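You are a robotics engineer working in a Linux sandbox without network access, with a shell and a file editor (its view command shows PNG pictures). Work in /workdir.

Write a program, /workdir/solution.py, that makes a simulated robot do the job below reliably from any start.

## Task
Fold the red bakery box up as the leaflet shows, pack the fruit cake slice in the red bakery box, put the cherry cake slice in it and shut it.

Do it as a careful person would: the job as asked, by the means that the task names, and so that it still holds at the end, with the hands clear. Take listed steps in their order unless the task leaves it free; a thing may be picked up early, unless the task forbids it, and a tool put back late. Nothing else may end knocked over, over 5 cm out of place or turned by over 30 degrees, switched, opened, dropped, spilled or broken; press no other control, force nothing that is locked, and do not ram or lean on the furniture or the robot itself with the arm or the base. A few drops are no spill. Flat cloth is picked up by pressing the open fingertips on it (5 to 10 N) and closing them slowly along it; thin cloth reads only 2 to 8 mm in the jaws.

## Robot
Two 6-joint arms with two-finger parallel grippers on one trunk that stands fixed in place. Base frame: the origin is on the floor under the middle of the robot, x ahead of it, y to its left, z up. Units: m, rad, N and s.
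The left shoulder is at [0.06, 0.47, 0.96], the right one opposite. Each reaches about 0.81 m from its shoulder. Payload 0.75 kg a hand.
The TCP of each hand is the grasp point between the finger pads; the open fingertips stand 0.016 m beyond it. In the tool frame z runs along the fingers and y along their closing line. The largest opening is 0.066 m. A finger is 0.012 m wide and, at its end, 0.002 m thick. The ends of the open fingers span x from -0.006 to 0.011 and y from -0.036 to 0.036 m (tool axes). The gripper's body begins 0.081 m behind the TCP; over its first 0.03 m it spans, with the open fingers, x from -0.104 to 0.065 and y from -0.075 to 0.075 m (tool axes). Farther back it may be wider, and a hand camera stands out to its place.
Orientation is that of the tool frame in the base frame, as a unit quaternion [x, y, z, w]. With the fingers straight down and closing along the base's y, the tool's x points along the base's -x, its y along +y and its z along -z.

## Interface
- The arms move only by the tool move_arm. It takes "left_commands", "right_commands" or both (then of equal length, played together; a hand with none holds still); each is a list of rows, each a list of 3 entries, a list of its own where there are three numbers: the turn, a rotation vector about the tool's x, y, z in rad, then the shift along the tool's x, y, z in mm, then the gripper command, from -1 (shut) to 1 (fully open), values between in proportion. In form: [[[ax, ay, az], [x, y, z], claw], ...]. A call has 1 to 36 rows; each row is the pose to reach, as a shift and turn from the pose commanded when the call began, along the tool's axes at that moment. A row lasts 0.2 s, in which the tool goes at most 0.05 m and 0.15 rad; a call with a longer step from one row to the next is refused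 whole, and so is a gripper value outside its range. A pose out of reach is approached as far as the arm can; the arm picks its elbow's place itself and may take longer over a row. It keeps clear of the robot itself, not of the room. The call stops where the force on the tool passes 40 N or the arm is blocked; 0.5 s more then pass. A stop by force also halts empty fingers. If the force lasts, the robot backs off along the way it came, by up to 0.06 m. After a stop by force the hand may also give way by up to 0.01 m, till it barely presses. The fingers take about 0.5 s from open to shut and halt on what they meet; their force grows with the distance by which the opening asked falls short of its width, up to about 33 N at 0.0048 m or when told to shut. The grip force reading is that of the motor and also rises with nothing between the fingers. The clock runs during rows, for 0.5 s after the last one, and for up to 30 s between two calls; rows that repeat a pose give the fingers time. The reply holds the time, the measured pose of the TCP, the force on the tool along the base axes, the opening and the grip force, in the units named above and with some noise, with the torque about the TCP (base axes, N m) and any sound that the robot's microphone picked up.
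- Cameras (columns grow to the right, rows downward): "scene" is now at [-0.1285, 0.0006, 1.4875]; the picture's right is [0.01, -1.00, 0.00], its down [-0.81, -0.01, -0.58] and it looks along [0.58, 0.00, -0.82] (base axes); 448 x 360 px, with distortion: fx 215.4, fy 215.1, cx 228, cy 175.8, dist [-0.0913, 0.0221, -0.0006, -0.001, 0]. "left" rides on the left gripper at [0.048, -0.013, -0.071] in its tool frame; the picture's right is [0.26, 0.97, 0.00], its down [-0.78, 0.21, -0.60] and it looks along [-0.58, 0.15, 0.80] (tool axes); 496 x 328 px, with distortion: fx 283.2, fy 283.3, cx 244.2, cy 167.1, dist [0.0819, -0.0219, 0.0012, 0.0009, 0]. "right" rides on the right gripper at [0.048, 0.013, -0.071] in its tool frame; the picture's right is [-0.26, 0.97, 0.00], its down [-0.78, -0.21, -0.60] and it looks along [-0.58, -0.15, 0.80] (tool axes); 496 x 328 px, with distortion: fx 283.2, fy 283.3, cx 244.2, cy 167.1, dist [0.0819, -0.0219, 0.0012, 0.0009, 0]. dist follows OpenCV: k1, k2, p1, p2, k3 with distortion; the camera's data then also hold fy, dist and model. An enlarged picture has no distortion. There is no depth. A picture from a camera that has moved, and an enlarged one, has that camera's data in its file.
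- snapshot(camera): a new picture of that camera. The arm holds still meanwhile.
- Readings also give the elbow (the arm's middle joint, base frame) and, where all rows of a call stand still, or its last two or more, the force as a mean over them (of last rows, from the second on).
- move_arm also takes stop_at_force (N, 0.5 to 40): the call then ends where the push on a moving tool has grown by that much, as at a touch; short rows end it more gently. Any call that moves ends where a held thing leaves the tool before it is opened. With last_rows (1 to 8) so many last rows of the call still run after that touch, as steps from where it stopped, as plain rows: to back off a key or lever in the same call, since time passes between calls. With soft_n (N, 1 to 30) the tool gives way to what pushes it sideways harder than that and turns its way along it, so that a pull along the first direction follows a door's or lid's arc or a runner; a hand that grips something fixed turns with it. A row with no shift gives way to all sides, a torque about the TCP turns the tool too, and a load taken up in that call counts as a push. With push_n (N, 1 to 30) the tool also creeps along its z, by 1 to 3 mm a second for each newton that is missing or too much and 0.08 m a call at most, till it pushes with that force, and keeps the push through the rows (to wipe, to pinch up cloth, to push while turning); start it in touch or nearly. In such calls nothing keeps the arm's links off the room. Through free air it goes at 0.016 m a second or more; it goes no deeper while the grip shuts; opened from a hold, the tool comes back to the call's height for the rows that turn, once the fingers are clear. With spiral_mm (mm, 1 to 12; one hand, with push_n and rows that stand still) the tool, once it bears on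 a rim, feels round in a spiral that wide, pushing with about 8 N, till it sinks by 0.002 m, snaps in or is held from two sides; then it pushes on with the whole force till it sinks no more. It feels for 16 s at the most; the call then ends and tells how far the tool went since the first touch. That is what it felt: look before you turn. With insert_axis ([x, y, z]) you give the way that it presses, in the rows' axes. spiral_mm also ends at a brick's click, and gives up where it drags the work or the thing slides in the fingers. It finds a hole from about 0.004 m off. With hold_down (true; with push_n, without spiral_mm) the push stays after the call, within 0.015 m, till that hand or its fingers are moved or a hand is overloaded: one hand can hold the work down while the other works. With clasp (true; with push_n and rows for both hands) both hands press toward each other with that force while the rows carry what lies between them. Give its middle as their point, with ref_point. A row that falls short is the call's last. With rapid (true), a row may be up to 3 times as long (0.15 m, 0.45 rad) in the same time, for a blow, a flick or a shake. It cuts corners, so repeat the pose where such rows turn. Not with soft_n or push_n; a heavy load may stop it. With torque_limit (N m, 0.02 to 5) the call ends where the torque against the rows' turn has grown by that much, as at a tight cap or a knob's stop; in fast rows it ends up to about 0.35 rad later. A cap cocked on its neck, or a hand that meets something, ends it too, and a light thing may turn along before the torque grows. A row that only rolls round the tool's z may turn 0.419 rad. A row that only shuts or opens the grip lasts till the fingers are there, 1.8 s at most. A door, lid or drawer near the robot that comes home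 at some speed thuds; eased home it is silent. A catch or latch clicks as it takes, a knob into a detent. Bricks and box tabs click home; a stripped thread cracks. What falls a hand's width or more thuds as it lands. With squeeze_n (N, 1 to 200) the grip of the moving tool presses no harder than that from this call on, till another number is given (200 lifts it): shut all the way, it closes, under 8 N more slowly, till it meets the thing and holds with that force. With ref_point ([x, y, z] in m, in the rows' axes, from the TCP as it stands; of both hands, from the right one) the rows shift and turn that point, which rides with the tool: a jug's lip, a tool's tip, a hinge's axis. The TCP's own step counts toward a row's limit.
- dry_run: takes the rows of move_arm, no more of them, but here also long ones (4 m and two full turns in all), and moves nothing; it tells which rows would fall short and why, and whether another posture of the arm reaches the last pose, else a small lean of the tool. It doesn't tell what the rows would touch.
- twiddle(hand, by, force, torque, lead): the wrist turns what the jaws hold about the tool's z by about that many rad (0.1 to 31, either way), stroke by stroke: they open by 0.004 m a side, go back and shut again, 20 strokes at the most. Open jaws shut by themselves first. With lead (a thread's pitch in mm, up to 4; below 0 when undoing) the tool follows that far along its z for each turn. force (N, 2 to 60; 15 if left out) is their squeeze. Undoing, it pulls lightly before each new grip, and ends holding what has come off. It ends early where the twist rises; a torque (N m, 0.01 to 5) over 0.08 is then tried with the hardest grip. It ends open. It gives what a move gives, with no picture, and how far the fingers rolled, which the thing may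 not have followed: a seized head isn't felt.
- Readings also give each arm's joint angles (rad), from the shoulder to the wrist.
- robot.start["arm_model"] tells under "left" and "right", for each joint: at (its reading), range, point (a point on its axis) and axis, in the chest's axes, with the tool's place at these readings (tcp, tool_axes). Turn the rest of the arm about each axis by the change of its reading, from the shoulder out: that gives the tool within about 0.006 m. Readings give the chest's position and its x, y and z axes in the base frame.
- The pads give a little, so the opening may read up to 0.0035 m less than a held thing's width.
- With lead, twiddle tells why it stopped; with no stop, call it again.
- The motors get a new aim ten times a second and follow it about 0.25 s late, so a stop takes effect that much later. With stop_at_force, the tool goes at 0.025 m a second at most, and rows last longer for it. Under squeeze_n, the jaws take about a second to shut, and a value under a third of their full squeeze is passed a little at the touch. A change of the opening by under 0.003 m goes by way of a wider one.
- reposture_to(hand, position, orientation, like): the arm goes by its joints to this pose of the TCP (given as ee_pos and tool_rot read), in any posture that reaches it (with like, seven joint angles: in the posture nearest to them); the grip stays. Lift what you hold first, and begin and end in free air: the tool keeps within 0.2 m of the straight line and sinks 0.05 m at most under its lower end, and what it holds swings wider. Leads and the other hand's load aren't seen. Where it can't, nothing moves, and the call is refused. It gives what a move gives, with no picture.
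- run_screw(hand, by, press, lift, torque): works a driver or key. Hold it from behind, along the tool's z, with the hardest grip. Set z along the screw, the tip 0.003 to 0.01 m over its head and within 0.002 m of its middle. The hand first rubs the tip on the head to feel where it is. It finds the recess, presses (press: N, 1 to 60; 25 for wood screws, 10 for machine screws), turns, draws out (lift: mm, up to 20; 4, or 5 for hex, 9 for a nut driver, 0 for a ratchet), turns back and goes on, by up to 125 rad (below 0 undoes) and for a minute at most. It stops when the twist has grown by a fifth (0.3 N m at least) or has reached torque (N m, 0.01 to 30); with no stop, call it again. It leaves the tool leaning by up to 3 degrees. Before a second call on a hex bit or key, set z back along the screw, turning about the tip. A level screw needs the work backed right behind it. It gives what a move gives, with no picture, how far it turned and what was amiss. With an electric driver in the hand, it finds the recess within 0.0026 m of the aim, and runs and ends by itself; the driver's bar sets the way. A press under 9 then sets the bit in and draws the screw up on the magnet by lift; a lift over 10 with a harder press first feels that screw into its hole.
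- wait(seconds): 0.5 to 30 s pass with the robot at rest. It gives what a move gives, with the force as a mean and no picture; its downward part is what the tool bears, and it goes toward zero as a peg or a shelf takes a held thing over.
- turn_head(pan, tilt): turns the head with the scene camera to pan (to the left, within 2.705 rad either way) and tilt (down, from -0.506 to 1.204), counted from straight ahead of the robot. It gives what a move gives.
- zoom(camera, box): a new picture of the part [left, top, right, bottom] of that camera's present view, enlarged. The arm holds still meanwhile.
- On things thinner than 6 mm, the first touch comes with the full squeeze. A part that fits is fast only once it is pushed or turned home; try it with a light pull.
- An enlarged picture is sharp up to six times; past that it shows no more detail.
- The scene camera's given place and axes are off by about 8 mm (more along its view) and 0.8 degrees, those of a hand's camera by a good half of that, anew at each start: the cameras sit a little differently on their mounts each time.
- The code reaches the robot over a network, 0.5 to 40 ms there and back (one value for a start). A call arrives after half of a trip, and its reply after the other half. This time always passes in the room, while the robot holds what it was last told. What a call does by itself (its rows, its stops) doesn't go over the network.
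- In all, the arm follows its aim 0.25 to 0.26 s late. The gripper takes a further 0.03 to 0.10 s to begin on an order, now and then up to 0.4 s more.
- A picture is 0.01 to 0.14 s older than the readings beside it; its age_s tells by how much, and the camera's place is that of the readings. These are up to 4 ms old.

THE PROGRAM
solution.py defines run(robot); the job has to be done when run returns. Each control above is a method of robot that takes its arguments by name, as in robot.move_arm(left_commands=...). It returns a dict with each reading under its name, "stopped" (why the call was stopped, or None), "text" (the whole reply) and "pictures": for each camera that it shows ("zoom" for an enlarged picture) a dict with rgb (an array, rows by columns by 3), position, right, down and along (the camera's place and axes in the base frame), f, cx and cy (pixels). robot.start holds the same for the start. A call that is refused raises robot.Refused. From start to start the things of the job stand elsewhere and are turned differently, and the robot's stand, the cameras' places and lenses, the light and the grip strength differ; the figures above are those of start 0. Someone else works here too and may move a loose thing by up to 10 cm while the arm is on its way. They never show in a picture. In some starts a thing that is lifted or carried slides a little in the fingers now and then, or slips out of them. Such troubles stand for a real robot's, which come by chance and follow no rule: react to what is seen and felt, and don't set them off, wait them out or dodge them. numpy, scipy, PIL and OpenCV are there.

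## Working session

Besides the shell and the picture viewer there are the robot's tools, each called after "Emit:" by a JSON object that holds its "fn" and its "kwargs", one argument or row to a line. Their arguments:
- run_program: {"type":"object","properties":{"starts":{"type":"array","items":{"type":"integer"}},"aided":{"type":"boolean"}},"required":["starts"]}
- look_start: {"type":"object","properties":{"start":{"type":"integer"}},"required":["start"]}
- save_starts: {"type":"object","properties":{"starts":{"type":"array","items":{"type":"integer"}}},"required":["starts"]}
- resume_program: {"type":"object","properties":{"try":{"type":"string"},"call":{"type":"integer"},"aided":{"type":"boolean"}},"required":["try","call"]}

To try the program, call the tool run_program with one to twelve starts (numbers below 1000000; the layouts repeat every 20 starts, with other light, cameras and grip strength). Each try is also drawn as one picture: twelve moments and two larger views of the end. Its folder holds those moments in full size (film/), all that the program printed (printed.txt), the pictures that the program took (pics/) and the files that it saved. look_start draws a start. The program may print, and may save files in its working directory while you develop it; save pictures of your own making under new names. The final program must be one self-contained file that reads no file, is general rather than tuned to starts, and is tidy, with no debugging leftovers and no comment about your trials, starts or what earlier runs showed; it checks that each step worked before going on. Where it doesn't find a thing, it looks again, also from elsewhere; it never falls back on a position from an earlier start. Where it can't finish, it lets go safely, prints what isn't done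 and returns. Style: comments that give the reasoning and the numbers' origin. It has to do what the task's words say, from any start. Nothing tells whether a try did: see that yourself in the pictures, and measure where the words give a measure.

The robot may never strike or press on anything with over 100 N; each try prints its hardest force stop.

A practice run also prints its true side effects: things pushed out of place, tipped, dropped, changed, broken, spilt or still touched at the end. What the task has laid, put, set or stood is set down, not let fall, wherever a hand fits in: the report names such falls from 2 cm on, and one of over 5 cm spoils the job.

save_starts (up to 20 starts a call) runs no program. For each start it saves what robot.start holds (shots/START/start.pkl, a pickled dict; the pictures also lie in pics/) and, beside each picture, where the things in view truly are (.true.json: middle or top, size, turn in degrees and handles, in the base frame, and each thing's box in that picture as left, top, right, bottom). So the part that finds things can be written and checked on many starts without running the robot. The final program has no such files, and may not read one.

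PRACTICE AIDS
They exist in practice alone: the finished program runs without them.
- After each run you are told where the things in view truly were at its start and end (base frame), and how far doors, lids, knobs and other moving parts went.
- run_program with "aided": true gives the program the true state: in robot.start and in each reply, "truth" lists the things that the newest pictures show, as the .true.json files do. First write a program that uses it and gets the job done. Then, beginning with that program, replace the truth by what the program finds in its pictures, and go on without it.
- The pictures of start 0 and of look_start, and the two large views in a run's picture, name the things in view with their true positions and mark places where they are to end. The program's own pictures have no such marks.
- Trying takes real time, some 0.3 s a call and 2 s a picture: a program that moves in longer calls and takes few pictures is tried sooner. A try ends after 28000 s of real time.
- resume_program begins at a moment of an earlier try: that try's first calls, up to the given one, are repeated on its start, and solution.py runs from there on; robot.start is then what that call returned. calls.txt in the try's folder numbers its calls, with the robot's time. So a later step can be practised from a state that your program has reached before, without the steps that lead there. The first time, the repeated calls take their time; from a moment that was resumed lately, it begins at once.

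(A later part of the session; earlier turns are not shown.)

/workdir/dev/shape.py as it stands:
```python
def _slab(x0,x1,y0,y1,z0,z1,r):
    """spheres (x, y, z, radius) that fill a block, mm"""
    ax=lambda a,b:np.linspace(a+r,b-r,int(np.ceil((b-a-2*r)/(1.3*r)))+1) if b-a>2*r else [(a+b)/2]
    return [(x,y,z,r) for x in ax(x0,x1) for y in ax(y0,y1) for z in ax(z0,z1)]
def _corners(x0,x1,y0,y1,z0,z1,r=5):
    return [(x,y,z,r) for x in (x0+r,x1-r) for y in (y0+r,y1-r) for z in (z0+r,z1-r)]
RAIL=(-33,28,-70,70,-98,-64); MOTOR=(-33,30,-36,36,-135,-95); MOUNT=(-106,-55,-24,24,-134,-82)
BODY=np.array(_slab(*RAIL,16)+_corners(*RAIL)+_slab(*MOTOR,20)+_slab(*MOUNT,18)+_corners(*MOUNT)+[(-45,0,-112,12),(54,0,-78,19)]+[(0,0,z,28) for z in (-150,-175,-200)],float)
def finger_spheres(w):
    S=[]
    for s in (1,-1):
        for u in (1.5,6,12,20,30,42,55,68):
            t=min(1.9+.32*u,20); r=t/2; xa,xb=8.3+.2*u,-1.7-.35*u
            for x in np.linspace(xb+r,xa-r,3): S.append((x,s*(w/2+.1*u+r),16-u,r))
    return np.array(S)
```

```bash
cd /workdir; wc -l dev/*.py; cat dev/build.sh; cat dev/base.py dev/model.py
```

```text
    46 dev/base.py
   221 dev/core.py
    52 dev/debug.py
     3 dev/e1.py
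    34 dev/e2.py
    31 dev/fake.py
    93 dev/fold.py
   152 dev/model.py
    10 dev/mont.py
     4 dev/off.py
   143 dev/plan.py
     4 dev/res.py
     1 dev/resume.py
    58 dev/see.py
    26 dev/setup.py
    15 dev/shape.py
   163 dev/steps.py
    18 dev/sysid.py
  1074 total
cd /workdir; cat dev/base.py dev/model.py dev/shape.py dev/core.py dev/plan.py dev/see.py dev/steps.py dev/fold.py dev/debug.py "$@" > solution.py
import time, pickle, json
import numpy as np, cv2
from scipy.spatial.transform import Rotation as Rot, Slerp
np.set_printoptions(precision=4, suppress=True, linewidth=200)
def unit(v):
    v=np.asarray(v,float); return v/np.linalg.norm(v)
def frame(z,y):
    z=unit(z); y=unit(np.asarray(y,float)-z*np.dot(z,y)); return np.column_stack([np.cross(y,z),y,z])
def rv(R): return Rot.from_matrix(R).as_rotvec()
def rm(v): return Rot.from_rotvec(np.asarray(v,float)).as_matrix()
def meas(r,h): return np.array(r[h+'_ee_pos']), Rot.from_quat(r[h+'_tool_rot']).as_matrix()
SH={'left':np.array([0.06,0.47,0.96]),'right':np.array([0.06,-0.47,0.96])}
MIR={'left':np.array([-1,1,1,-1,1,-1.]),'right':np.ones(6)}
UP=np.hypot(0.06,0.3); UPA=np.arctan2(0.06,0.3); FORE=0.3; HAND=0.1997
R0=np.array([[0,0,1.],[0,1,0],[-1,0,0]])
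QLO=np.array([-3.054,-1.815,0.035,-3.054,-1.832,-3.054]); QHI=np.array([3.054,1.221,3.106,3.054,2.199,3.054])
def Rx(a): c,s=np.cos(a),np.sin(a); return np.array([[1,0,0],[0,c,-s],[0,s,c]])
def Ry(a): c,s=np.cos(a),np.sin(a); return np.array([[c,0,s],[0,1,0],[-s,0,c]])
def Rz(a): c,s=np.cos(a),np.sin(a); return np.array([[c,-s,0],[s,c,0],[0,0,1]])
def chain(h,q):
    A=Rz(q[0]); e=SH[h]+A@Ry(q[1])@np.array([0.06,0,0.3])
    B=A@Ry(q[1]+q[2]-np.pi/2); w=e+B[:,0]*FORE
    C=B@Rx(q[3]); D=C@Ry(q[4]); R=D@Rx(q[5])@R0; p=w+R[:,2]*HAND
    return p,R,np.array([[0,0,1],A[:,1],A[:,1],B[:,0],C[:,1],D[:,0]]),np.array([SH[h],SH[h],e,w,w,w])
def fk(h,q): return chain(h,q)[:2]
def jac(h,q):
    p,R,ax,pt=chain(h,q); return np.vstack([np.cross(ax,p-pt).T,ax.T])
def ik(h,p,R):
    """joints for any number of TCP poses; nan where out of reach"""
    w=p-R[...,2]*HAND-SH[h]; q0=np.arctan2(w[...,1],w[...,0]); r=np.hypot(w[...,0],w[...,1]); d=np.hypot(r,w[...,2]); d=np.where(d<UP+FORE-1e-4,np.maximum(d,.05),np.nan)
    q1=np.arctan2(r,w[...,2])-np.arccos((UP**2+d*d-FORE**2)/(2*UP*d))-UPA; q2=np.pi-np.arccos((UP**2+FORE**2-d*d)/(2*UP*FORE))+UPA
    c0,s0,c,s=np.cos(q0),np.sin(q0),np.sin(q1+q2),-np.cos(q1+q2)
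    M=np.stack([c0*c,s0*c,-s,-s0,c0,0*c0,c0*s,s0*s,c],-1).reshape(R.shape)@R@R0.T
    return np.stack([q0,q1,q2,np.arctan2(M[...,1,0],-M[...,2,0]),np.arccos(np.clip(M[...,0,0],-1,1)),np.arctan2(M[...,0,1],M[...,0,2])],-1)
def qread(r,h): return np.delete(np.array(r[h+'_joint angles']),2)*MIR[h]
def q7(h,q): return np.insert(q*MIR[h],2,0).tolist()
def project(c,P):
    d=np.asarray(P,float)-c['position']; z=d@np.asarray(c['along']); x=d@np.asarray(c['right'])/z; y=d@np.asarray(c['down'])/z
    if 'dist' in c:
        k1,k2,p1,p2,_=c['dist']; r=np.minimum(x*x+y*y,2.5); k=1+k1*r+k2*r*r
        x,y=x*k+2*p1*x*y+p2*(r+2*x*x),y*k+p1*(r+2*y*y)+2*p2*x*y
    return np.stack([c['cx']+c['f']*x,c['cy']+c.get('fy',c['f'])*y],-1)
def grav(h,q):
    p,R,ax,pt=chain(h,q); e,w=pt[2],pt[3]
    ms=[(0.8,(SH[h]+e)/2,2),(0.6,(e+w)/2,3),(1.1,w+R[:,2]*.06-R[:,0]*.02,6)]
    return np.array([sum(-m*9.81*np.cross(ax[j],c-pt[j])[2] for m,c,n in ms if j<n) for j in range(6)])
TABLE=0.74; CARD=3.0
def _mirror(p): return [(-x,y) for x,y in p]
def _sym(p): return p+_mirror(p)[::-1]
_side=[(76.5,-70.7),(127.8,-70.7),(127.8,70.7),(76.5,70.7)]
_fear=[(80,-70.7),(80,-130.3),(116.5,-130.3),(126.3,-111.5),(126.3,-70.7)]
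_bear=[(80,70.7),(80,129.3),(116.5,129.3),(126.3,110),(126.3,70.7)]
_wing=[(72,131.5),(80,133.7),(88,138.7),(96,146.7),(104,157),(116,178),(116,239.5),(72,257)]
# name: parent, hinge point, hinge axis, outline
PANELS={'base':(None,(0,0),(1,0),_sym([(76.5,-74),(76.5,74)])),
 'sideR':('base',(76.5,0),(0,-1),_side),'sideL':('base',(-76.5,0),(0,1),_mirror(_side)),
 'fearR':('sideR',(0,-70.7),(-1,0),_fear),'fearL':('sideL',(0,-70.7),(-1,0),_mirror(_fear)),
 'bearR':('sideR',(0,70.7),(1,0),_bear),'bearL':('sideL',(0,70.7),(1,0),_mirror(_bear)),
 'front':('base',(0,-74),(-1,0),_sym([(78,-74),(78,-125.2)])),
 'top':('front',(0,-125.2),(-1,0),_sym([(74.5,-125.2),(74.5,-132)])),
 'inner':('top',(0,-132),(-1,0),_sym([(74,-132),(71.3,-181.2)])),
 'back':('base',(0,74),(1,0),_sym([(77.5,74),(77.5,125.2)])),
 'lid':('back',(0,125.2),(1,0),_sym([(72.5,125.2),(72.5,263.2)])),
 'wingR':('lid',(72,0),(0,-1),_wing),'wingL':('lid',(-72,0),(0,1),_mirror(_wing)),
 'flap':('lid',(0,263.2),(1,0),_sym([(68,263.2),(56.5,307)]))}
NAMES=list(PANELS); HINGES=NAMES[1:]
TRUE={'sideR':'right side','sideL':'left side','fearR':'right front ear','fearL':'left front ear','bearR':'right back ear','bearL':'left back ear','front':'front wall','top':'wall top','inner':'inner wall','back':'back wall','lid':'lid','wingR':'right lid wing','wingL':'left lid wing','flap':'lid flap'}
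def panel_frames(ang):
    """flat coordinates (mm, z=0 mid card) -> box frame (mm, z=0 table)"""
    F={'base':(np.eye(3),np.array([0,0,CARD/2]))}
    for n in HINGES:
        par,pt,ax,_=PANELS[n]; R,t=F[par]; a=np.radians(ang.get(n,0)); Q=Rx(a*ax[0]) if ax[0] else Ry(a*ax[1]); o=np.array([*pt,0.])
        F[n]=(R@Q,t+R@(o-Q@o))
    return F
def _inside(poly,xy,margin=0.):
    p=np.array(poly,float); e=np.roll(p,-1,0)-p; n=np.c_[e[:,1],-e[:,0]]/np.linalg.norm(e,axis=1)[:,None]
    n*=np.sign(((p-p.mean(0))*n).sum(1))[:,None]
    return (xy@n.T-(p*n).sum(1)).max(-1)<margin
def _edge_samples(step=4.):
    S=[]
    for i,n in enumerate(NAMES):
        p=np.array(PANELS[n][3],float)
        for a,b in zip(p,np.roll(p,-1,0)):
            L=np.linalg.norm(b-a); t=(b-a)/L; o=np.array([t[1],-t[0]]); o*=np.sign(o@(a-p.mean(0)))
            k=max(1,int(L/step))
            for s in (np.arange(k)+.5)/k:
                x=a+(b-a)*s
                if any(_inside(PANELS[m][3],x+o*.8,.01) for m in NAMES if m!=n): continue
                if n=='inner' and o[1]<-.9 and 24<abs(x[0])<61:
                    if not 27<abs(x[0])<58: continue
                    x=x+o*3
                if n=='base': continue
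                S.append([i,*x,*o])
    for sx in (1,-1):
        for x in np.arange(27,59,4.): S+= [[0,sx*x,-66.2,0,-1],[0,sx*x,-70.2,0,1]]
        S+=[[0,sx*24,-68.2,sx,0],[0,sx*60.5,-68.2,-sx,0]]*2
    return np.array(S)
EDGES=_edge_samples()
def redness(rgb):
    f=cv2.GaussianBlur(rgb.astype(np.float32),(0,0),.7)
    return (f[...,0]-.5*(f[...,1]+f[...,2]))
def cam_in(c,R,t):
    """camera c seen from a frame (R,t in m), in mm"""
    d=dict(c); d['position']=R.T@(np.array(c['position'])-t)*1000
    for k in ('right','down','along'): d[k]=R.T@np.array(c[k])
    return d
def edge_points(ang,eye,rows=EDGES,side=None):
    F=panel_frames(ang); idx=rows[:,0].astype(int)
    R=np.array([F[n][0] for n in NAMES])[idx]; t=np.array([F[n][1] for n in NAMES])[idx]
    P=R[:,:,0]*rows[:,1:2]+R[:,:,1]*rows[:,2:3]+t; N=R[:,:,2]
    facing=((eye-P)*N).sum(1)/np.linalg.norm(eye-P,axis=1)
    if side is None: side=np.sign(facing)
    return P+N*side[:,None]*CARD/2,R[:,:,0]*rows[:,3:4]+R[:,:,1]*rows[:,4:5],N,facing
def hidden(ang,eye,P,own,margin=1.):
    F=panel_frames(ang); out=np.zeros(len(P),bool)
    for i,n in enumerate(NAMES):
        R,t=F[n]; e=R.T@(eye-t); q=(P-t)@R; s=e[2]/(e[2]-q[:,2]+1e-9)
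        out|=(own!=i)&(s>0)&(q[:,2]*np.sign(e[2])<0)&_inside(PANELS[n][3],e[:2]+(q[:,:2]-e[:2])*s[:,None],margin)
    return out
def moved(c,d,about):
    """camera turned by d[3:] (rad) about a point and shifted by d[:3]"""
    Q=rm(d[3:]); o=dict(c); o['position']=about+Q@(c['position']-about)+d[:3]
    for k in ('right','down','along'): o[k]=Q@c[k]
    return o
def draw(c,ang,rgb=None,sc=2):
    im=cv2.resize(c['rgb'] if rgb is None else rgb,None,fx=sc,fy=sc,interpolation=cv2.INTER_CUBIC)
    P,O,N,f=edge_points(ang,c['position']); v=~hidden(ang,c['position'],P,EDGES[:,0])&((P-c['position'])@c['along']>20)
    for u in (project(c,P[v])+.5)*sc-.5:
        if np.abs(u).max()<5000: cv2.circle(im,(int(round(u[0])),int(round(u[1]))),1,(0,255,0),-1)
    return im
def find_edges(c,ang,red,bad,reach):
    eye=c['position']; P,O,N,facing=edge_points(ang,eye)
    ok=(np.abs(facing)>.15)&((P-eye)@c['along']>25)&~hidden(ang,eye,P,EDGES[:,0])
    u=project(c,P); T=np.cross(N,O); t=project(c,P+T*.5)-u; n=np.c_[t[:,1],-t[:,0]]; n/=np.linalg.norm(n,axis=1)[:,None]+1e-9
    n*=np.sign((n*(project(c,P+O*.5)-u)).sum(1))[:,None]
    H,W=red.shape; ok&=(u[:,0]>2)&(u[:,0]<W-3)&(u[:,1]>2)&(u[:,1]<H-3)
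    i=np.flatnonzero(ok)
    if len(i)==0: return i,u[i],n[i],facing[i]
    s=np.arange(-reach-2,reach+2.01,.5); g=(u[i,None]+n[i,None]*s[None,:,None]).astype(np.float32)
    prof=cv2.remap(red,g[...,0],g[...,1],cv2.INTER_LINEAR,borderMode=cv2.BORDER_REPLICATE); b=cv2.remap(bad,g[...,0],g[...,1],cv2.INTER_NEAREST,borderValue=1)
    lvl=np.percentile(prof.max(1),70)
    drop=(prof[:,:-6]-prof[:,6:])/(prof[:,:-6]+.25*lvl); drop[(b[:,:-6]+b[:,6:])>0]=0; s=s[3:-3]
    drop=np.where(prof[:,:-6]>.3*lvl,drop,0)
    k=np.argmax(np.minimum(drop,.6)*(1-.4*np.abs(s)/reach),1); r=np.arange(len(i))
    grad=(prof[:,2:-4]-prof[:,4:-2]); w=np.maximum(grad,0)**2*(np.abs(np.arange(len(s))-k[:,None])<=4)
    at=(w*s).sum(1)/(w.sum(1)+1e-6); good=drop[r,k]>.25
    return i[good],(u[i]+n[i]*at[:,None])[good],n[i][good],np.sign(facing[i][good])
def finger_mask(rgb):
    f=cv2.GaussianBlur(rgb.astype(np.float32),(0,0),1); m=((f.max(2)<.5*np.percentile(f.max(2),85))&(f[...,0]<1.5*f[...,1]+8)).astype(np.uint8)
    m=cv2.morphologyEx(m,cv2.MORPH_OPEN,np.ones((7,7),np.uint8))
    return cv2.dilate(m,np.ones((9,9),np.uint8))
def fit(c,ang,about,prior,free={},reaches=(30,20,12,8,5,3,3)):
    red=redness(c['rgb']); bad=finger_mask(c['rgb']); names=list(free); x=np.zeros(6+len(names)); sig=np.r_[prior,[free[n] for n in names]]
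    st=lambda x:(moved(c,x[:6],about),{**ang,**{n:ang.get(n,0)+x[6+j] for j,n in enumerate(names)}})
    eps=np.r_[[.05]*3,[2e-4]*3,[.05]*len(names)]
    for reach in reaches:
        cc,a=st(x); i,uv,n,side=find_edges(cc,a,red,bad,reach)
        if len(i)<8: return cc,a,x,None
        def res(x):
            cc,a=st(x); return ((project(cc,edge_points(a,cc['position'],EDGES[i],side)[0])-uv)*n).sum(1)
        r=res(x); J=np.column_stack([(res(x+np.eye(len(x))[j]*eps[j])-r)/eps[j] for j in range(len(x))]); d=np.zeros(len(x))
        for k in range(8):
            e=r+J@d; sc=max(.7,reach/3*.8**k); w=1/(1+(e/sc)**2)**2/(2*sc)**2
            A=J.T@(J*w[:,None])+np.diag(sig**-2.); d=-np.linalg.solve(A,J.T@(w*r)+x/sig**2)
        x=x+d
    e=res(x); cc,a=st(x)
    return cc,a,x,dict(n=len(i),inl=int((np.abs(e)<1.5).sum()),rms=float(np.sqrt(np.median(e**2))),sd=np.sqrt(np.diag(np.linalg.inv(A))),i=i,e=e)
TIPX=3.3; TIPZ=16.
def finger_edges(w):
    P=[];D=[];O=[]
    for s in (1,-1):
        y=w/2
        for u in np.linspace(2,30,12):
            P.append([8.25+.2*u,s*(y+1.8+.42*u),15.9-u]); D.append([.2,s*.42,-1]); O.append([1,0,.3])
            P.append([-1.65-.35*u,s*(y-.1+.1*u),15.9-u]); D.append([-.35,s*.1,-1]); O.append([0,-s,0])
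        for x in np.linspace(.3,6.3,6): P.append([x,s*(y-.1),15.9]); D.append([1,0,0]); O.append([0,-s,0])
    return np.array(P),np.array(D),np.array(O)
def fit_mount(c,w):
    """c: hand camera in the tool frame (mm); w: opening in mm"""
    P,D,O=finger_edges(w); g=cv2.GaussianBlur(c['rgb'].astype(np.float32).max(2),(0,0),.7); g=np.log(g+15); x=np.zeros(6); sig=np.array([4,4,4,.005,.005,.005]); eps=[.05]*3+[2e-4]*3
    pr=lambda x,P:project(moved(c,x,c['position']),P)
    for reach in (40,25,15,8,4,3,3):
        u=pr(x,P); t=pr(x,P+D*.3)-u; n=np.c_[t[:,1],-t[:,0]]; n/=np.linalg.norm(n,axis=1)[:,None]; n*=np.sign((n*(pr(x,P+O*.3)-u)).sum(1))[:,None]
        s=np.arange(-reach,reach+.01,.5); q=(u[:,None]+n[:,None]*s[None,:,None]).astype(np.float32)
        prof=cv2.remap(g,q[...,0],q[...,1],cv2.INTER_LINEAR,borderMode=cv2.BORDER_REPLICATE); gr=prof[:,2:]-prof[:,:-2]; k=gr.argmax(1); s=s[1:-1]
        lin=np.exp(prof); wt=np.maximum(lin[:,2:]-lin[:,:-2],0)**2*(np.abs(np.arange(len(s))-k[:,None])<=4); r=-(wt*s).sum(1)/(wt.sum(1)+1e-9)
        ok=(gr.max(1)>.1)&(u[:,0]>5)&(u[:,0]<g.shape[1]-6)&(u[:,1]<g.shape[0]-6)
        J=np.column_stack([((pr(x+np.eye(6)[j]*eps[j],P)-u)*n).sum(1)/eps[j] for j in range(6)]); d=np.zeros(6)
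        for k in range(8):
            e=r+J@d; sc=max(.6,reach/2*.75**k); wgt=ok/(1+(e/sc)**2)**2/sc**2
            d=-np.linalg.solve(J.T@(J*wgt[:,None])+np.diag(sig**-2.),J.T@(wgt*r)+x/sig**2)
        x=x+d
    return moved(c,x,c['position']),x,float((ok&(np.abs(r+J@d)<1)).mean())
def cam_out(c,R,t):
    d=dict(c); d['position']=R@c['position']/1000+t
    for k in ('right','down','along'): d[k]=R@c[k]
    return d
def cam_R(c): return np.column_stack([c['right'],c['down'],c['along']])
```

```bash
cd /workdir; cat dev/shape.py dev/core.py
```

```text
def _slab(x0,x1,y0,y1,z0,z1,r):
    """spheres (x, y, z, radius) that fill a block, mm"""
    ax=lambda a,b:np.linspace(a+r,b-r,int(np.ceil((b-a-2*r)/(1.3*r)))+1) if b-a>2*r else [(a+b)/2]
    return [(x,y,z,r) for x in ax(x0,x1) for y in ax(y0,y1) for z in ax(z0,z1)]
def _corners(x0,x1,y0,y1,z0,z1,r=5):
    return [(x,y,z,r) for x in (x0+r,x1-r) for y in (y0+r,y1-r) for z in (z0+r,z1-r)]
RAIL=(-33,28,-70,70,-98,-64); MOTOR=(-33,30,-36,36,-135,-95); MOUNT=(-106,-55,-24,24,-134,-82)
BODY=np.array(_slab(*RAIL,16)+_corners(*RAIL)+_slab(*MOTOR,20)+_slab(*MOUNT,18)+_corners(*MOUNT)+[(-45,0,-112,12),(54,0,-78,19)]+[(0,0,z,28) for z in (-150,-175,-200)],float)
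def finger_spheres(w):
    S=[]
    for s in (1,-1):
        for u in (1.5,6,12,20,30,42,55,68):
            t=min(1.9+.32*u,20); r=t/2; xa,xb=8.3+.2*u,-1.7-.35*u
            for x in np.linspace(xb+r,xa-r,3): S.append((x,s*(w/2+.1*u+r),16-u,r))
    return np.array(S)
HANDS=('left','right'); OTHER=dict(zip(HANDS,HANDS[::-1]))
I_BOX=slice(0,3); I_ANG=slice(3,17); I_SCENE=slice(17,23); I_ARM={'left':slice(23,45),'right':slice(45,67)}
ARM_SD=np.r_[.015,.02,.025,.045,.045,.045, 9,9,7, .008,.008,.008, .002,.004,.02,.02, 1.5,1.5,1.5,.009,.009,.009]
class World:
    def __init__(s,x,y,yaw):
        s.x=np.zeros(67); s.x[:3]=x,y,yaw
        s.P=np.diag(np.r_[10,10,.05,np.full(14,.3),[7,7,7,.011,.011,.011],ARM_SD,ARM_SD]**2); s.mount={}
    def box(s,x=None):
        x=s.x if x is None else x
        return Rz(x[2]),np.array([x[0]/1000,x[1]/1000,TABLE])
    def ang(s,x=None): return dict(zip(HINGES,(s.x if x is None else x)[I_ANG]))
    def expect(s,name,a=None,sd=5.):
        i=3+HINGES.index(name); s.P[i,:]=0; s.P[:,i]=0; s.P[i,i]=sd**2
        if a is not None: s.x[i]=a
    def shake(s,mm,rad=None):
        s.P[I_BOX,I_BOX]+=np.diag([mm,mm,mm/120 if rad is None else rad])**2
    def travelled(s,h,dq):
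        i=np.arange(I_ARM[h].stop-6,I_ARM[h].stop); rho=np.exp(-dq/1.5)
        s.x[i]*=rho; s.P[i,:]*=rho; s.P[:,i]*=rho; s.P[i,i]+=(1-rho**2)*ARM_SD[-6:]**2
    def true(s,h,q,x=None):
        a=(s.x if x is None else x)[I_ARM[h]]; g=grav(h,q); g[1:3]-=[5,3]
        p,R=fk(h,q+a[:6]+np.r_[0,a[12:16]*g[1:5],0])
        return p+(a[6:9]+a[16:19])/1000,rm(a[9:12]+a[19:22])@R
    def roughly(s,h,p,R):
        a=s.x[I_ARM[h]]
        return ik(h,p-(a[6:9]+a[16:19])/1000,rm(-a[9:12]-a[19:22])@R)-a[:6]
    def joints(s,h,p,R,near):
        q=s.roughly(h,p,R)
        if not np.abs(q-near).max()<1.5: q=near
        for k in range(8):
            tp,tR=s.true(h,q); e=np.r_[p-tp,rv(R@tR.T)*.2]
            if np.abs(e).max()<1e-4: return q
            J=jac(h,q)*np.array([1,1,1,.2,.2,.2])[:,None]; q=q+np.clip(np.linalg.solve(J.T@J+1e-6*np.eye(6),J.T@e),-.3,.3)
        return q if np.abs(e).max()<2e-3 else None
    def felt(s,h,q,point,z,sd=.7):
        """a point of the tool (mm) is known to be z mm above the table"""
        def height(x): p,R=s.true(h,q,x); return (p[2]-TABLE)*1000+R[2]@point
        e=np.sqrt(np.diag(s.P))*.01; z0=height(s.x); H=np.zeros(len(s.x))
        for j in np.arange(len(s.x))[I_ARM[h]]: H[j]=(height(s.x+np.eye(len(H))[j]*e[j])-z0)/e[j]
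        v=H@s.P@H+sd**2; log('felt',h,round(z0-z,1),'sd',round(np.sqrt(v),1))
        if abs(z0-z)>3*np.sqrt(v)+2: return False
        K=s.P@H/v; s.x=s.x+K*(z-z0); s.P=s.P-np.outer(K,K)*v
        return True
    def camera(s,name,c,q,x=None):
        x=s.x if x is None else x
        return cam_in(s.scene(c,x) if name=='scene' else s.hand_camera(name,c,q,x),*s.box(x))
    def scene(s,c,x=None):
        d=(s.x if x is None else x)[I_SCENE]; c={**c,**{k:np.array(c[k]) for k in ('position','right','down','along')}}
        return moved(c,np.r_[d[:3]/1000,d[3:]],c['position'])
    def hand_camera(s,h,c,q,x=None):
        p,R=s.true(h,q,x); return {**c,**cam_out(s.mount[h],R,p)}
    def fit(s,name,c,q=None,reaches=(12,8,5,3,3),commit=True):
        red=redness(c['rgb']); bad=finger_mask(c['rgb']); c0=s.camera(name,c,q); R0_=cam_R(c0)
        def par(x):
            k=s.camera(name,c,q,x); return np.r_[k['position']-c0['position'],rv(cam_R(k)@R0_.T)*100,x[I_ANG]]
        sd=np.sqrt(np.diag(s.P)); H=np.zeros((20,67)); H[6:,I_ANG]=np.eye(14); p0=par(s.x)
        for j in np.r_[np.arange(67)[I_BOX],np.arange(67)[I_SCENE if name=='scene' else I_ARM[name]]]:
            x=s.x.copy(); x[j]+=sd[j]*.01; H[:,j]=(par(x)-p0)/(sd[j]*.01)
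        S=H@s.P@H.T+1e-6*np.eye(20); L=np.linalg.cholesky(S); K=s.P@H.T@np.linalg.inv(L).T; z=np.zeros(20)
        for reach in reaches:
            x=s.x+K@z; cc=s.camera(name,c,q,x); a=s.ang(x); i,uv,n,side=find_edges(cc,a,red,bad,reach)
            if len(i)<8: return None
            def res(d):
                k=moved(cc,np.r_[d[:3],d[3:6]/100],cc['position']); b={m:a[m]+d[6+j] for j,m in enumerate(HINGES)}
                return ((project(k,edge_points(b,k['position'],EDGES[i],side)[0])-uv)*n).sum(1)
            r=res(np.zeros(20)); J=np.column_stack([(res(e*.02)-r)/.02 for e in np.eye(20)])@L; d=np.zeros(20)
            for k in range(8):
                e=r+J@d; sc=max(.8,reach/2*.8**k); w=1/(1+(e/sc)**2)**2/(2*sc)**2
                A=J.T@(J*w[:,None])+np.eye(20); d=-np.linalg.solve(A,J.T@(w*r)+z)
            z=z+d
        good=np.abs(r+J@d)<1.5; x=s.x+K@z
        info=dict(n=len(i),inl=int(good.sum()),z=float(np.linalg.norm(z)),seen={m:int((good&(EDGES[i,0]==j)).sum()) for j,m in enumerate(NAMES)},x=x,P=s.P-K@(np.eye(20)-np.linalg.inv(A))@K.T)
        if commit: s.x,s.P=info['x'],info['P']
        return info

def friction(h,q):
    g=grav(h,q)
    return np.array([0,2+3*g[1],4,14*g[3],6*g[4],0])/1000,np.array([2.5,8+1.65*abs(g[1]),8,2.5,3.5,2.5])/1000
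STIFF=np.array([125,450,400,30,100,30.])
class Stuck(Exception): pass
class Rig:
    def __init__(s,robot,world):
        s.robot=robot; s.w=world; s.plan=Planner(world); s.r=robot.start; s.cmd={}; s.q={}; s.dir={h:np.zeros(6) for h in HANDS}; s.claw={h:1. for h in HANDS}; s.sounds=[]; s.aimq={}; s.goal={}; s.last={}; s.holder=None; s.load={h:np.zeros(3) for h in HANDS}; s.calls=0; s.scene={k:v for k,v in robot.start['pictures']['scene'].items() if k!='rgb'}
        for h in HANDS: s.q[h]=s.read(h); s.cmd[h]=fk(h,s.q[h]-friction(h,s.q[h])[0])
    def read(s,h):
        q=qread(s.r,h); p,R=meas(s.r,h); fp,fR=fk(h,q); J=jac(h,q); W=np.diag([1/.0002]*3+[1/.002]*3)**2
        return q+np.linalg.solve(J.T@W@J+np.eye(6)/.001**2,J.T@W@np.r_[p-fp,rv(R@fR.T)])
    def took(s,r):
        s.r=r; s.calls+=1
        for h in HANDS:
            q=s.read(h); s.w.travelled(h,np.linalg.norm(q-s.q[h])); s.q[h]=q
        for l in r['text'].split('\n'):
            if any(k in l for k in ('sound','click','thud','heard')): s.sounds.append(l); log('SOUND',l)
            if 'out of reach' in l or 'would meet' in l or l.startswith('stopped'): log('!!',l)
    def pose(s,h):
        """true fingertip pose in the box frame (mm)"""
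        p,R=s.w.true(h,s.q[h]); Rb,tb=s.w.box()
        return Rb.T@(p+R@TIP/1000-tb)*1000,Rb.T@R
    def solve(s,h,p,R,near=None):
        Rb,tb=s.w.box(); R=Rb@R; q=s.w.joints(h,tb+(Rb@p-R@TIP)/1000,R,s.q[h] if near is None else near)
        if q is None or (q<QLO+.02).any() or (q>QHI-.02).any() or q[2]<.3: raise Stuck(f'{h} hand cannot reach {p} {q}')
        return q
    def jump(s,h,q):
        p,R=fk(h,q-friction(h,q)[0]); q0=s.q[h]
        r=s.robot.reposture_to(hand=h,position=p.tolist(),orientation=Rot.from_matrix(R).as_quat().tolist(),like=q7(h,q))
        s.cmd[h]=(p,R); s.dir[h]=np.zeros(6); s.took(r); s.aimq[h]=q; s.goal.pop(h,None); s.load[h]=np.zeros(3)
    def play(s,paths,still=None,**opt):
        """paths: hand -> list of (joints, claw)"""
        n=max(map(len,paths.values())); C={}; s.last={}
        for h,path in paths.items():
            path=path+[path[-1]]*(n-len(path)); C[h]=[]; last=s.aimq.get(h,s.q[h])
            for i,(q,claw,F) in enumerate(path):
                bend=jac(h,q)[:3].T@(s.w.box()[0]@F)/STIFF; s.load[h]=F
                if still and still[i][0]>0: bend[1]=max(bend[1],0)
                q=q+bend
                s.dir[h]=np.clip(s.dir[h]+(q-last)/.002,-1,1); last=q; sag,fr=friction(h,q)
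                if still: s.dir[h][1:3]=still[i]
                C[h].append((*fk(h,q-sag+fr*s.dir[h]),claw))
            s.aimq[h]=last
        seq={h:[] for h in C}; prev={h:(*s.cmd[h],s.claw[h]) for h in C}
        for i in range(n):
            k=int(max(max(np.linalg.norm(C[h][i][0]-prev[h][0])/.048,np.linalg.norm(rv(C[h][i][1]@prev[h][1].T))/.145) for h in C))+1
            for h in C:
                (p0,Ra,_),(p1,Rb,g)=prev[h],C[h][i]; prev[h]=C[h][i]
                seq[h]+=[(p0+(p1-p0)*(j+1)/k,rm(rv(Rb@Ra.T)*(j+1)/k)@Ra,g) for j in range(k)]
        for i in range(0,len(seq[h]),36):
            kw={}
            for h in seq:
                p0,Ra=s.cmd[h]; part=seq[h][i:i+36]
                kw[h+'_commands']=[[rv(Ra.T@R).tolist(),(Ra.T@(p-p0)*1000).tolist(),float(g)] for p,R,g in part]
                s.cmd[h]=part[-1][:2]; s.claw[h]=part[-1][2]
            s.took(s.robot.move_arm(**kw,**opt))
            if s.r['stopped'] or 'out of reach' in s.r['text']:
                for h in HANDS: s.jump(h,s.q[h])
                s.press=0
                return False
        return True
    def path(s,h,points,step=12.,turn=.1):
        """points: (p,R,claw) in the box frame; straight lines between them"""
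        p0,Ra=s.goal.get(h) or s.pose(h); q=s.q[h]; g0=s.claw[h]; F0=s.load[h]; out=[]
        for p,R,g,F in points:
            p=np.asarray(p,float); R=Ra if R is None else R; g=g0 if g is None else g; w=rv(R@Ra.T); F=np.zeros(3) if F is None else np.array(F,float)
            k=int(max(np.linalg.norm(p-p0)/step,np.linalg.norm(w)/turn,np.linalg.norm(F-F0)/6))+1
            for t in (np.arange(k)+1)/k:
                q=s.solve(h,p0+(p-p0)*t,rm(w*t)@Ra,q); out.append((q,g0+(g-g0)*t,F0+(F-F0)*t))
            p0,Ra,g0,F0=p,R,g,F
        s.goal[h]=(p0,Ra)
        return out
    def go(s,h,*points,step=12.,turn=.1,**opt):
        return s.play({h:s.path(h,[(tuple(p)+(None,)*3)[:4] for p in points],step,turn)},**opt)
    def follow(s,ways,step=20.,turn=.13,**opt):
        """ways: hand -> waypoints; the hands pass their waypoints together"""
        paths={h:[] for h in ways}
        for pts in zip(*ways.values()):
            pts={h:(w.p,w.R,w.claw,w.F) for h,w in zip(ways,pts)}; k=max(s.steps(h,pt,step,turn) for h,pt in pts.items())
            for h,pt in pts.items(): paths[h]+=s.leg(h,pt,k,paths[h][-1][0] if paths[h] else s.q[h])
        return s.play(paths,**opt)
    def creep(s,h,q,steps,shoulder,**opt):
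        """steps: (shift of the tip from joints q, force, claw); the elbow stays still, the shoulder goes down (1) or up (-1)"""
        Rb=s.w.box()[0]; path=[]; w=np.array([1,shoulder<0,0,.3,1,0]); n=2+(shoulder<0); q=q+[0,s.sunk*(shoulder>0),0,0,0,0]
        def tip(q): p,R=fk(h,q); return p+R@TIP/1000
        p0=tip(q)
        for d,F,claw in steps:
            for k in range(3):
                _,_,ax,pt=chain(h,q); q=q+w*(np.linalg.pinv(np.cross(ax,tip(q)-pt).T[:n]*w)@(p0+Rb@d/1000-tip(q))[:n])
            path.append((q,claw,np.array(F,float)))
        s.goal.pop(h,None)
        return s.play({h:path},[(shoulder,0)]*len(path),**opt)
    def start(s,h): return (*(s.goal.get(h) or s.pose(h)),s.claw[h],s.load[h])[:4] if h not in s.last else s.last[h]
    def steps(s,h,pt,step,turn):
        p0,Ra,g0,F0=s.start(h); p,R,g,F=pt; F=np.zeros(3) if F is None else F
        return int(max(np.linalg.norm(p-p0)/step,np.linalg.norm(rv(R@Ra.T))/turn,np.linalg.norm(F-F0)/8))+1
    def leg(s,h,pt,k,q):
        p0,Ra,g0,F0=s.start(h); p,R,g,F=pt; F=np.zeros(3) if F is None else np.array(F,float); w=rv(R@Ra.T); out=[]
        for t in (np.arange(k)+1)/k:
            q=s.solve(h,p0+(p-p0)*t,rm(w*t)@Ra,q); out.append((q,g0+(g-g0)*t,F0+(F-F0)*t))
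        s.last[h]=(p,R,g,F); s.goal[h]=(p,R)
        return out
    def travel(s,goals):
        """goals: hand -> (joints, claw), through free air"""
        P=s.plan; now={h:(s.aimq.get(h,s.q[h]),s.claw[h]) for h in HANDS}; other=dict(zip(HANDS,HANDS[::-1])); hs=list(goals)
        orders=[[(h,goals[h]) for h in o] for o in (hs,hs[::-1])]
        orders+=[[(o[1][0],(HOME[o[1][0]],o[1][1][1]))]+o for o in orders if len(o)==2]
        for order in orders:
            at=dict(now); legs=[]
            for h,(q,claw) in order:
                qs=P.route(h,at[h][0],q,(at[h][1],claw),P.spheres(other[h],*at[other[h]]))
                if qs is None: break
                legs.append({h:[(x,claw,np.zeros(3)) for x in qs[1:]]}); at[h]=(q,claw)
            else: break
        else: raise Stuck('no free way for the arms')
        if len(legs)==2:
            both={**legs[0],**legs[1]}; n=max(map(len,both.values()))
            if all(between(*[P.spheres(h,*v[min(i,len(v)-1)][:2]) for h,v in both.items()])>20 for i in range(n)): legs=[both]
        for leg in legs:
            for h in leg: s.goal.pop(h,None)
            if not s.play(leg): raise Stuck('an arm was stopped on its way')
    def ready(s,*opts):
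        s.travel({o.h:(s.solve(o.h,o.ways[0].p,o.ways[0].R,o.qs[0]),o.ways[0].claw) for o in opts})
    def touched(s,h,z,claw=-1):
        R=s.pose(h)[1]; P=finger_points(width(claw)); return s.w.felt(h,s.q[h],TIP+P[np.argmin(P@R[2])],z)
    def grip(s,h,claw,**opt):
        s.took(s.robot.move_arm(**{h+'_commands':[[[0,0,0],[0,0,0],claw]]},**opt)); s.claw[h]=claw
    def calibrate(s,h,c,r):
        p,R=meas(r,h); m,x,ok=fit_mount(cam_in(c,R,p),r[h+'_grip_width']*1000)
        s.w.mount[h]={k:m[k] for k in ('position','right','down','along')}; return ok
    def zoom_scene(s,at,half):
        u,v=project(s.w.camera('scene',s.scene,None),at); u=np.clip(u,half,447-half); v=np.clip(v,half*.8,359-half*.8)
        return s.picture(s.robot.zoom(camera='scene',box=[int(u-half),int(v-half*.8),int(u+half),int(v+half*.8)]),'zoom')
    def picture(s,r,name): return r['pictures'][name]
    def snapshot(s,name): return s.picture(s.robot.snapshot(camera=name),name)
    def fit(s,name,c,**kw): return s.w.fit(name,c,s.q.get(name),**kw)
    def look(s,name,mount=False,**kw):
        c=s.zoom_scene([0,50,20],65) if name=='scene' else s.snapshot(name)
        if mount: log('mount',s.calibrate(name,c,s.r))
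        return s.fit(name,c,**kw)
TIP=np.array([TIPX,0,TIPZ])
def aim(az,tilt,roll=0.):
    """tool pointing down, leaning by tilt towards azimuth az; roll 0: fingers close across the lean, camera underneath"""
    a=np.radians(az); t=np.radians(tilt); d=np.array([np.cos(a),np.sin(a),0])
    return frame(d*np.sin(t)+[0,0,-np.cos(t)],[-d[1],d[0],0])@Rz(np.radians(roll))
```

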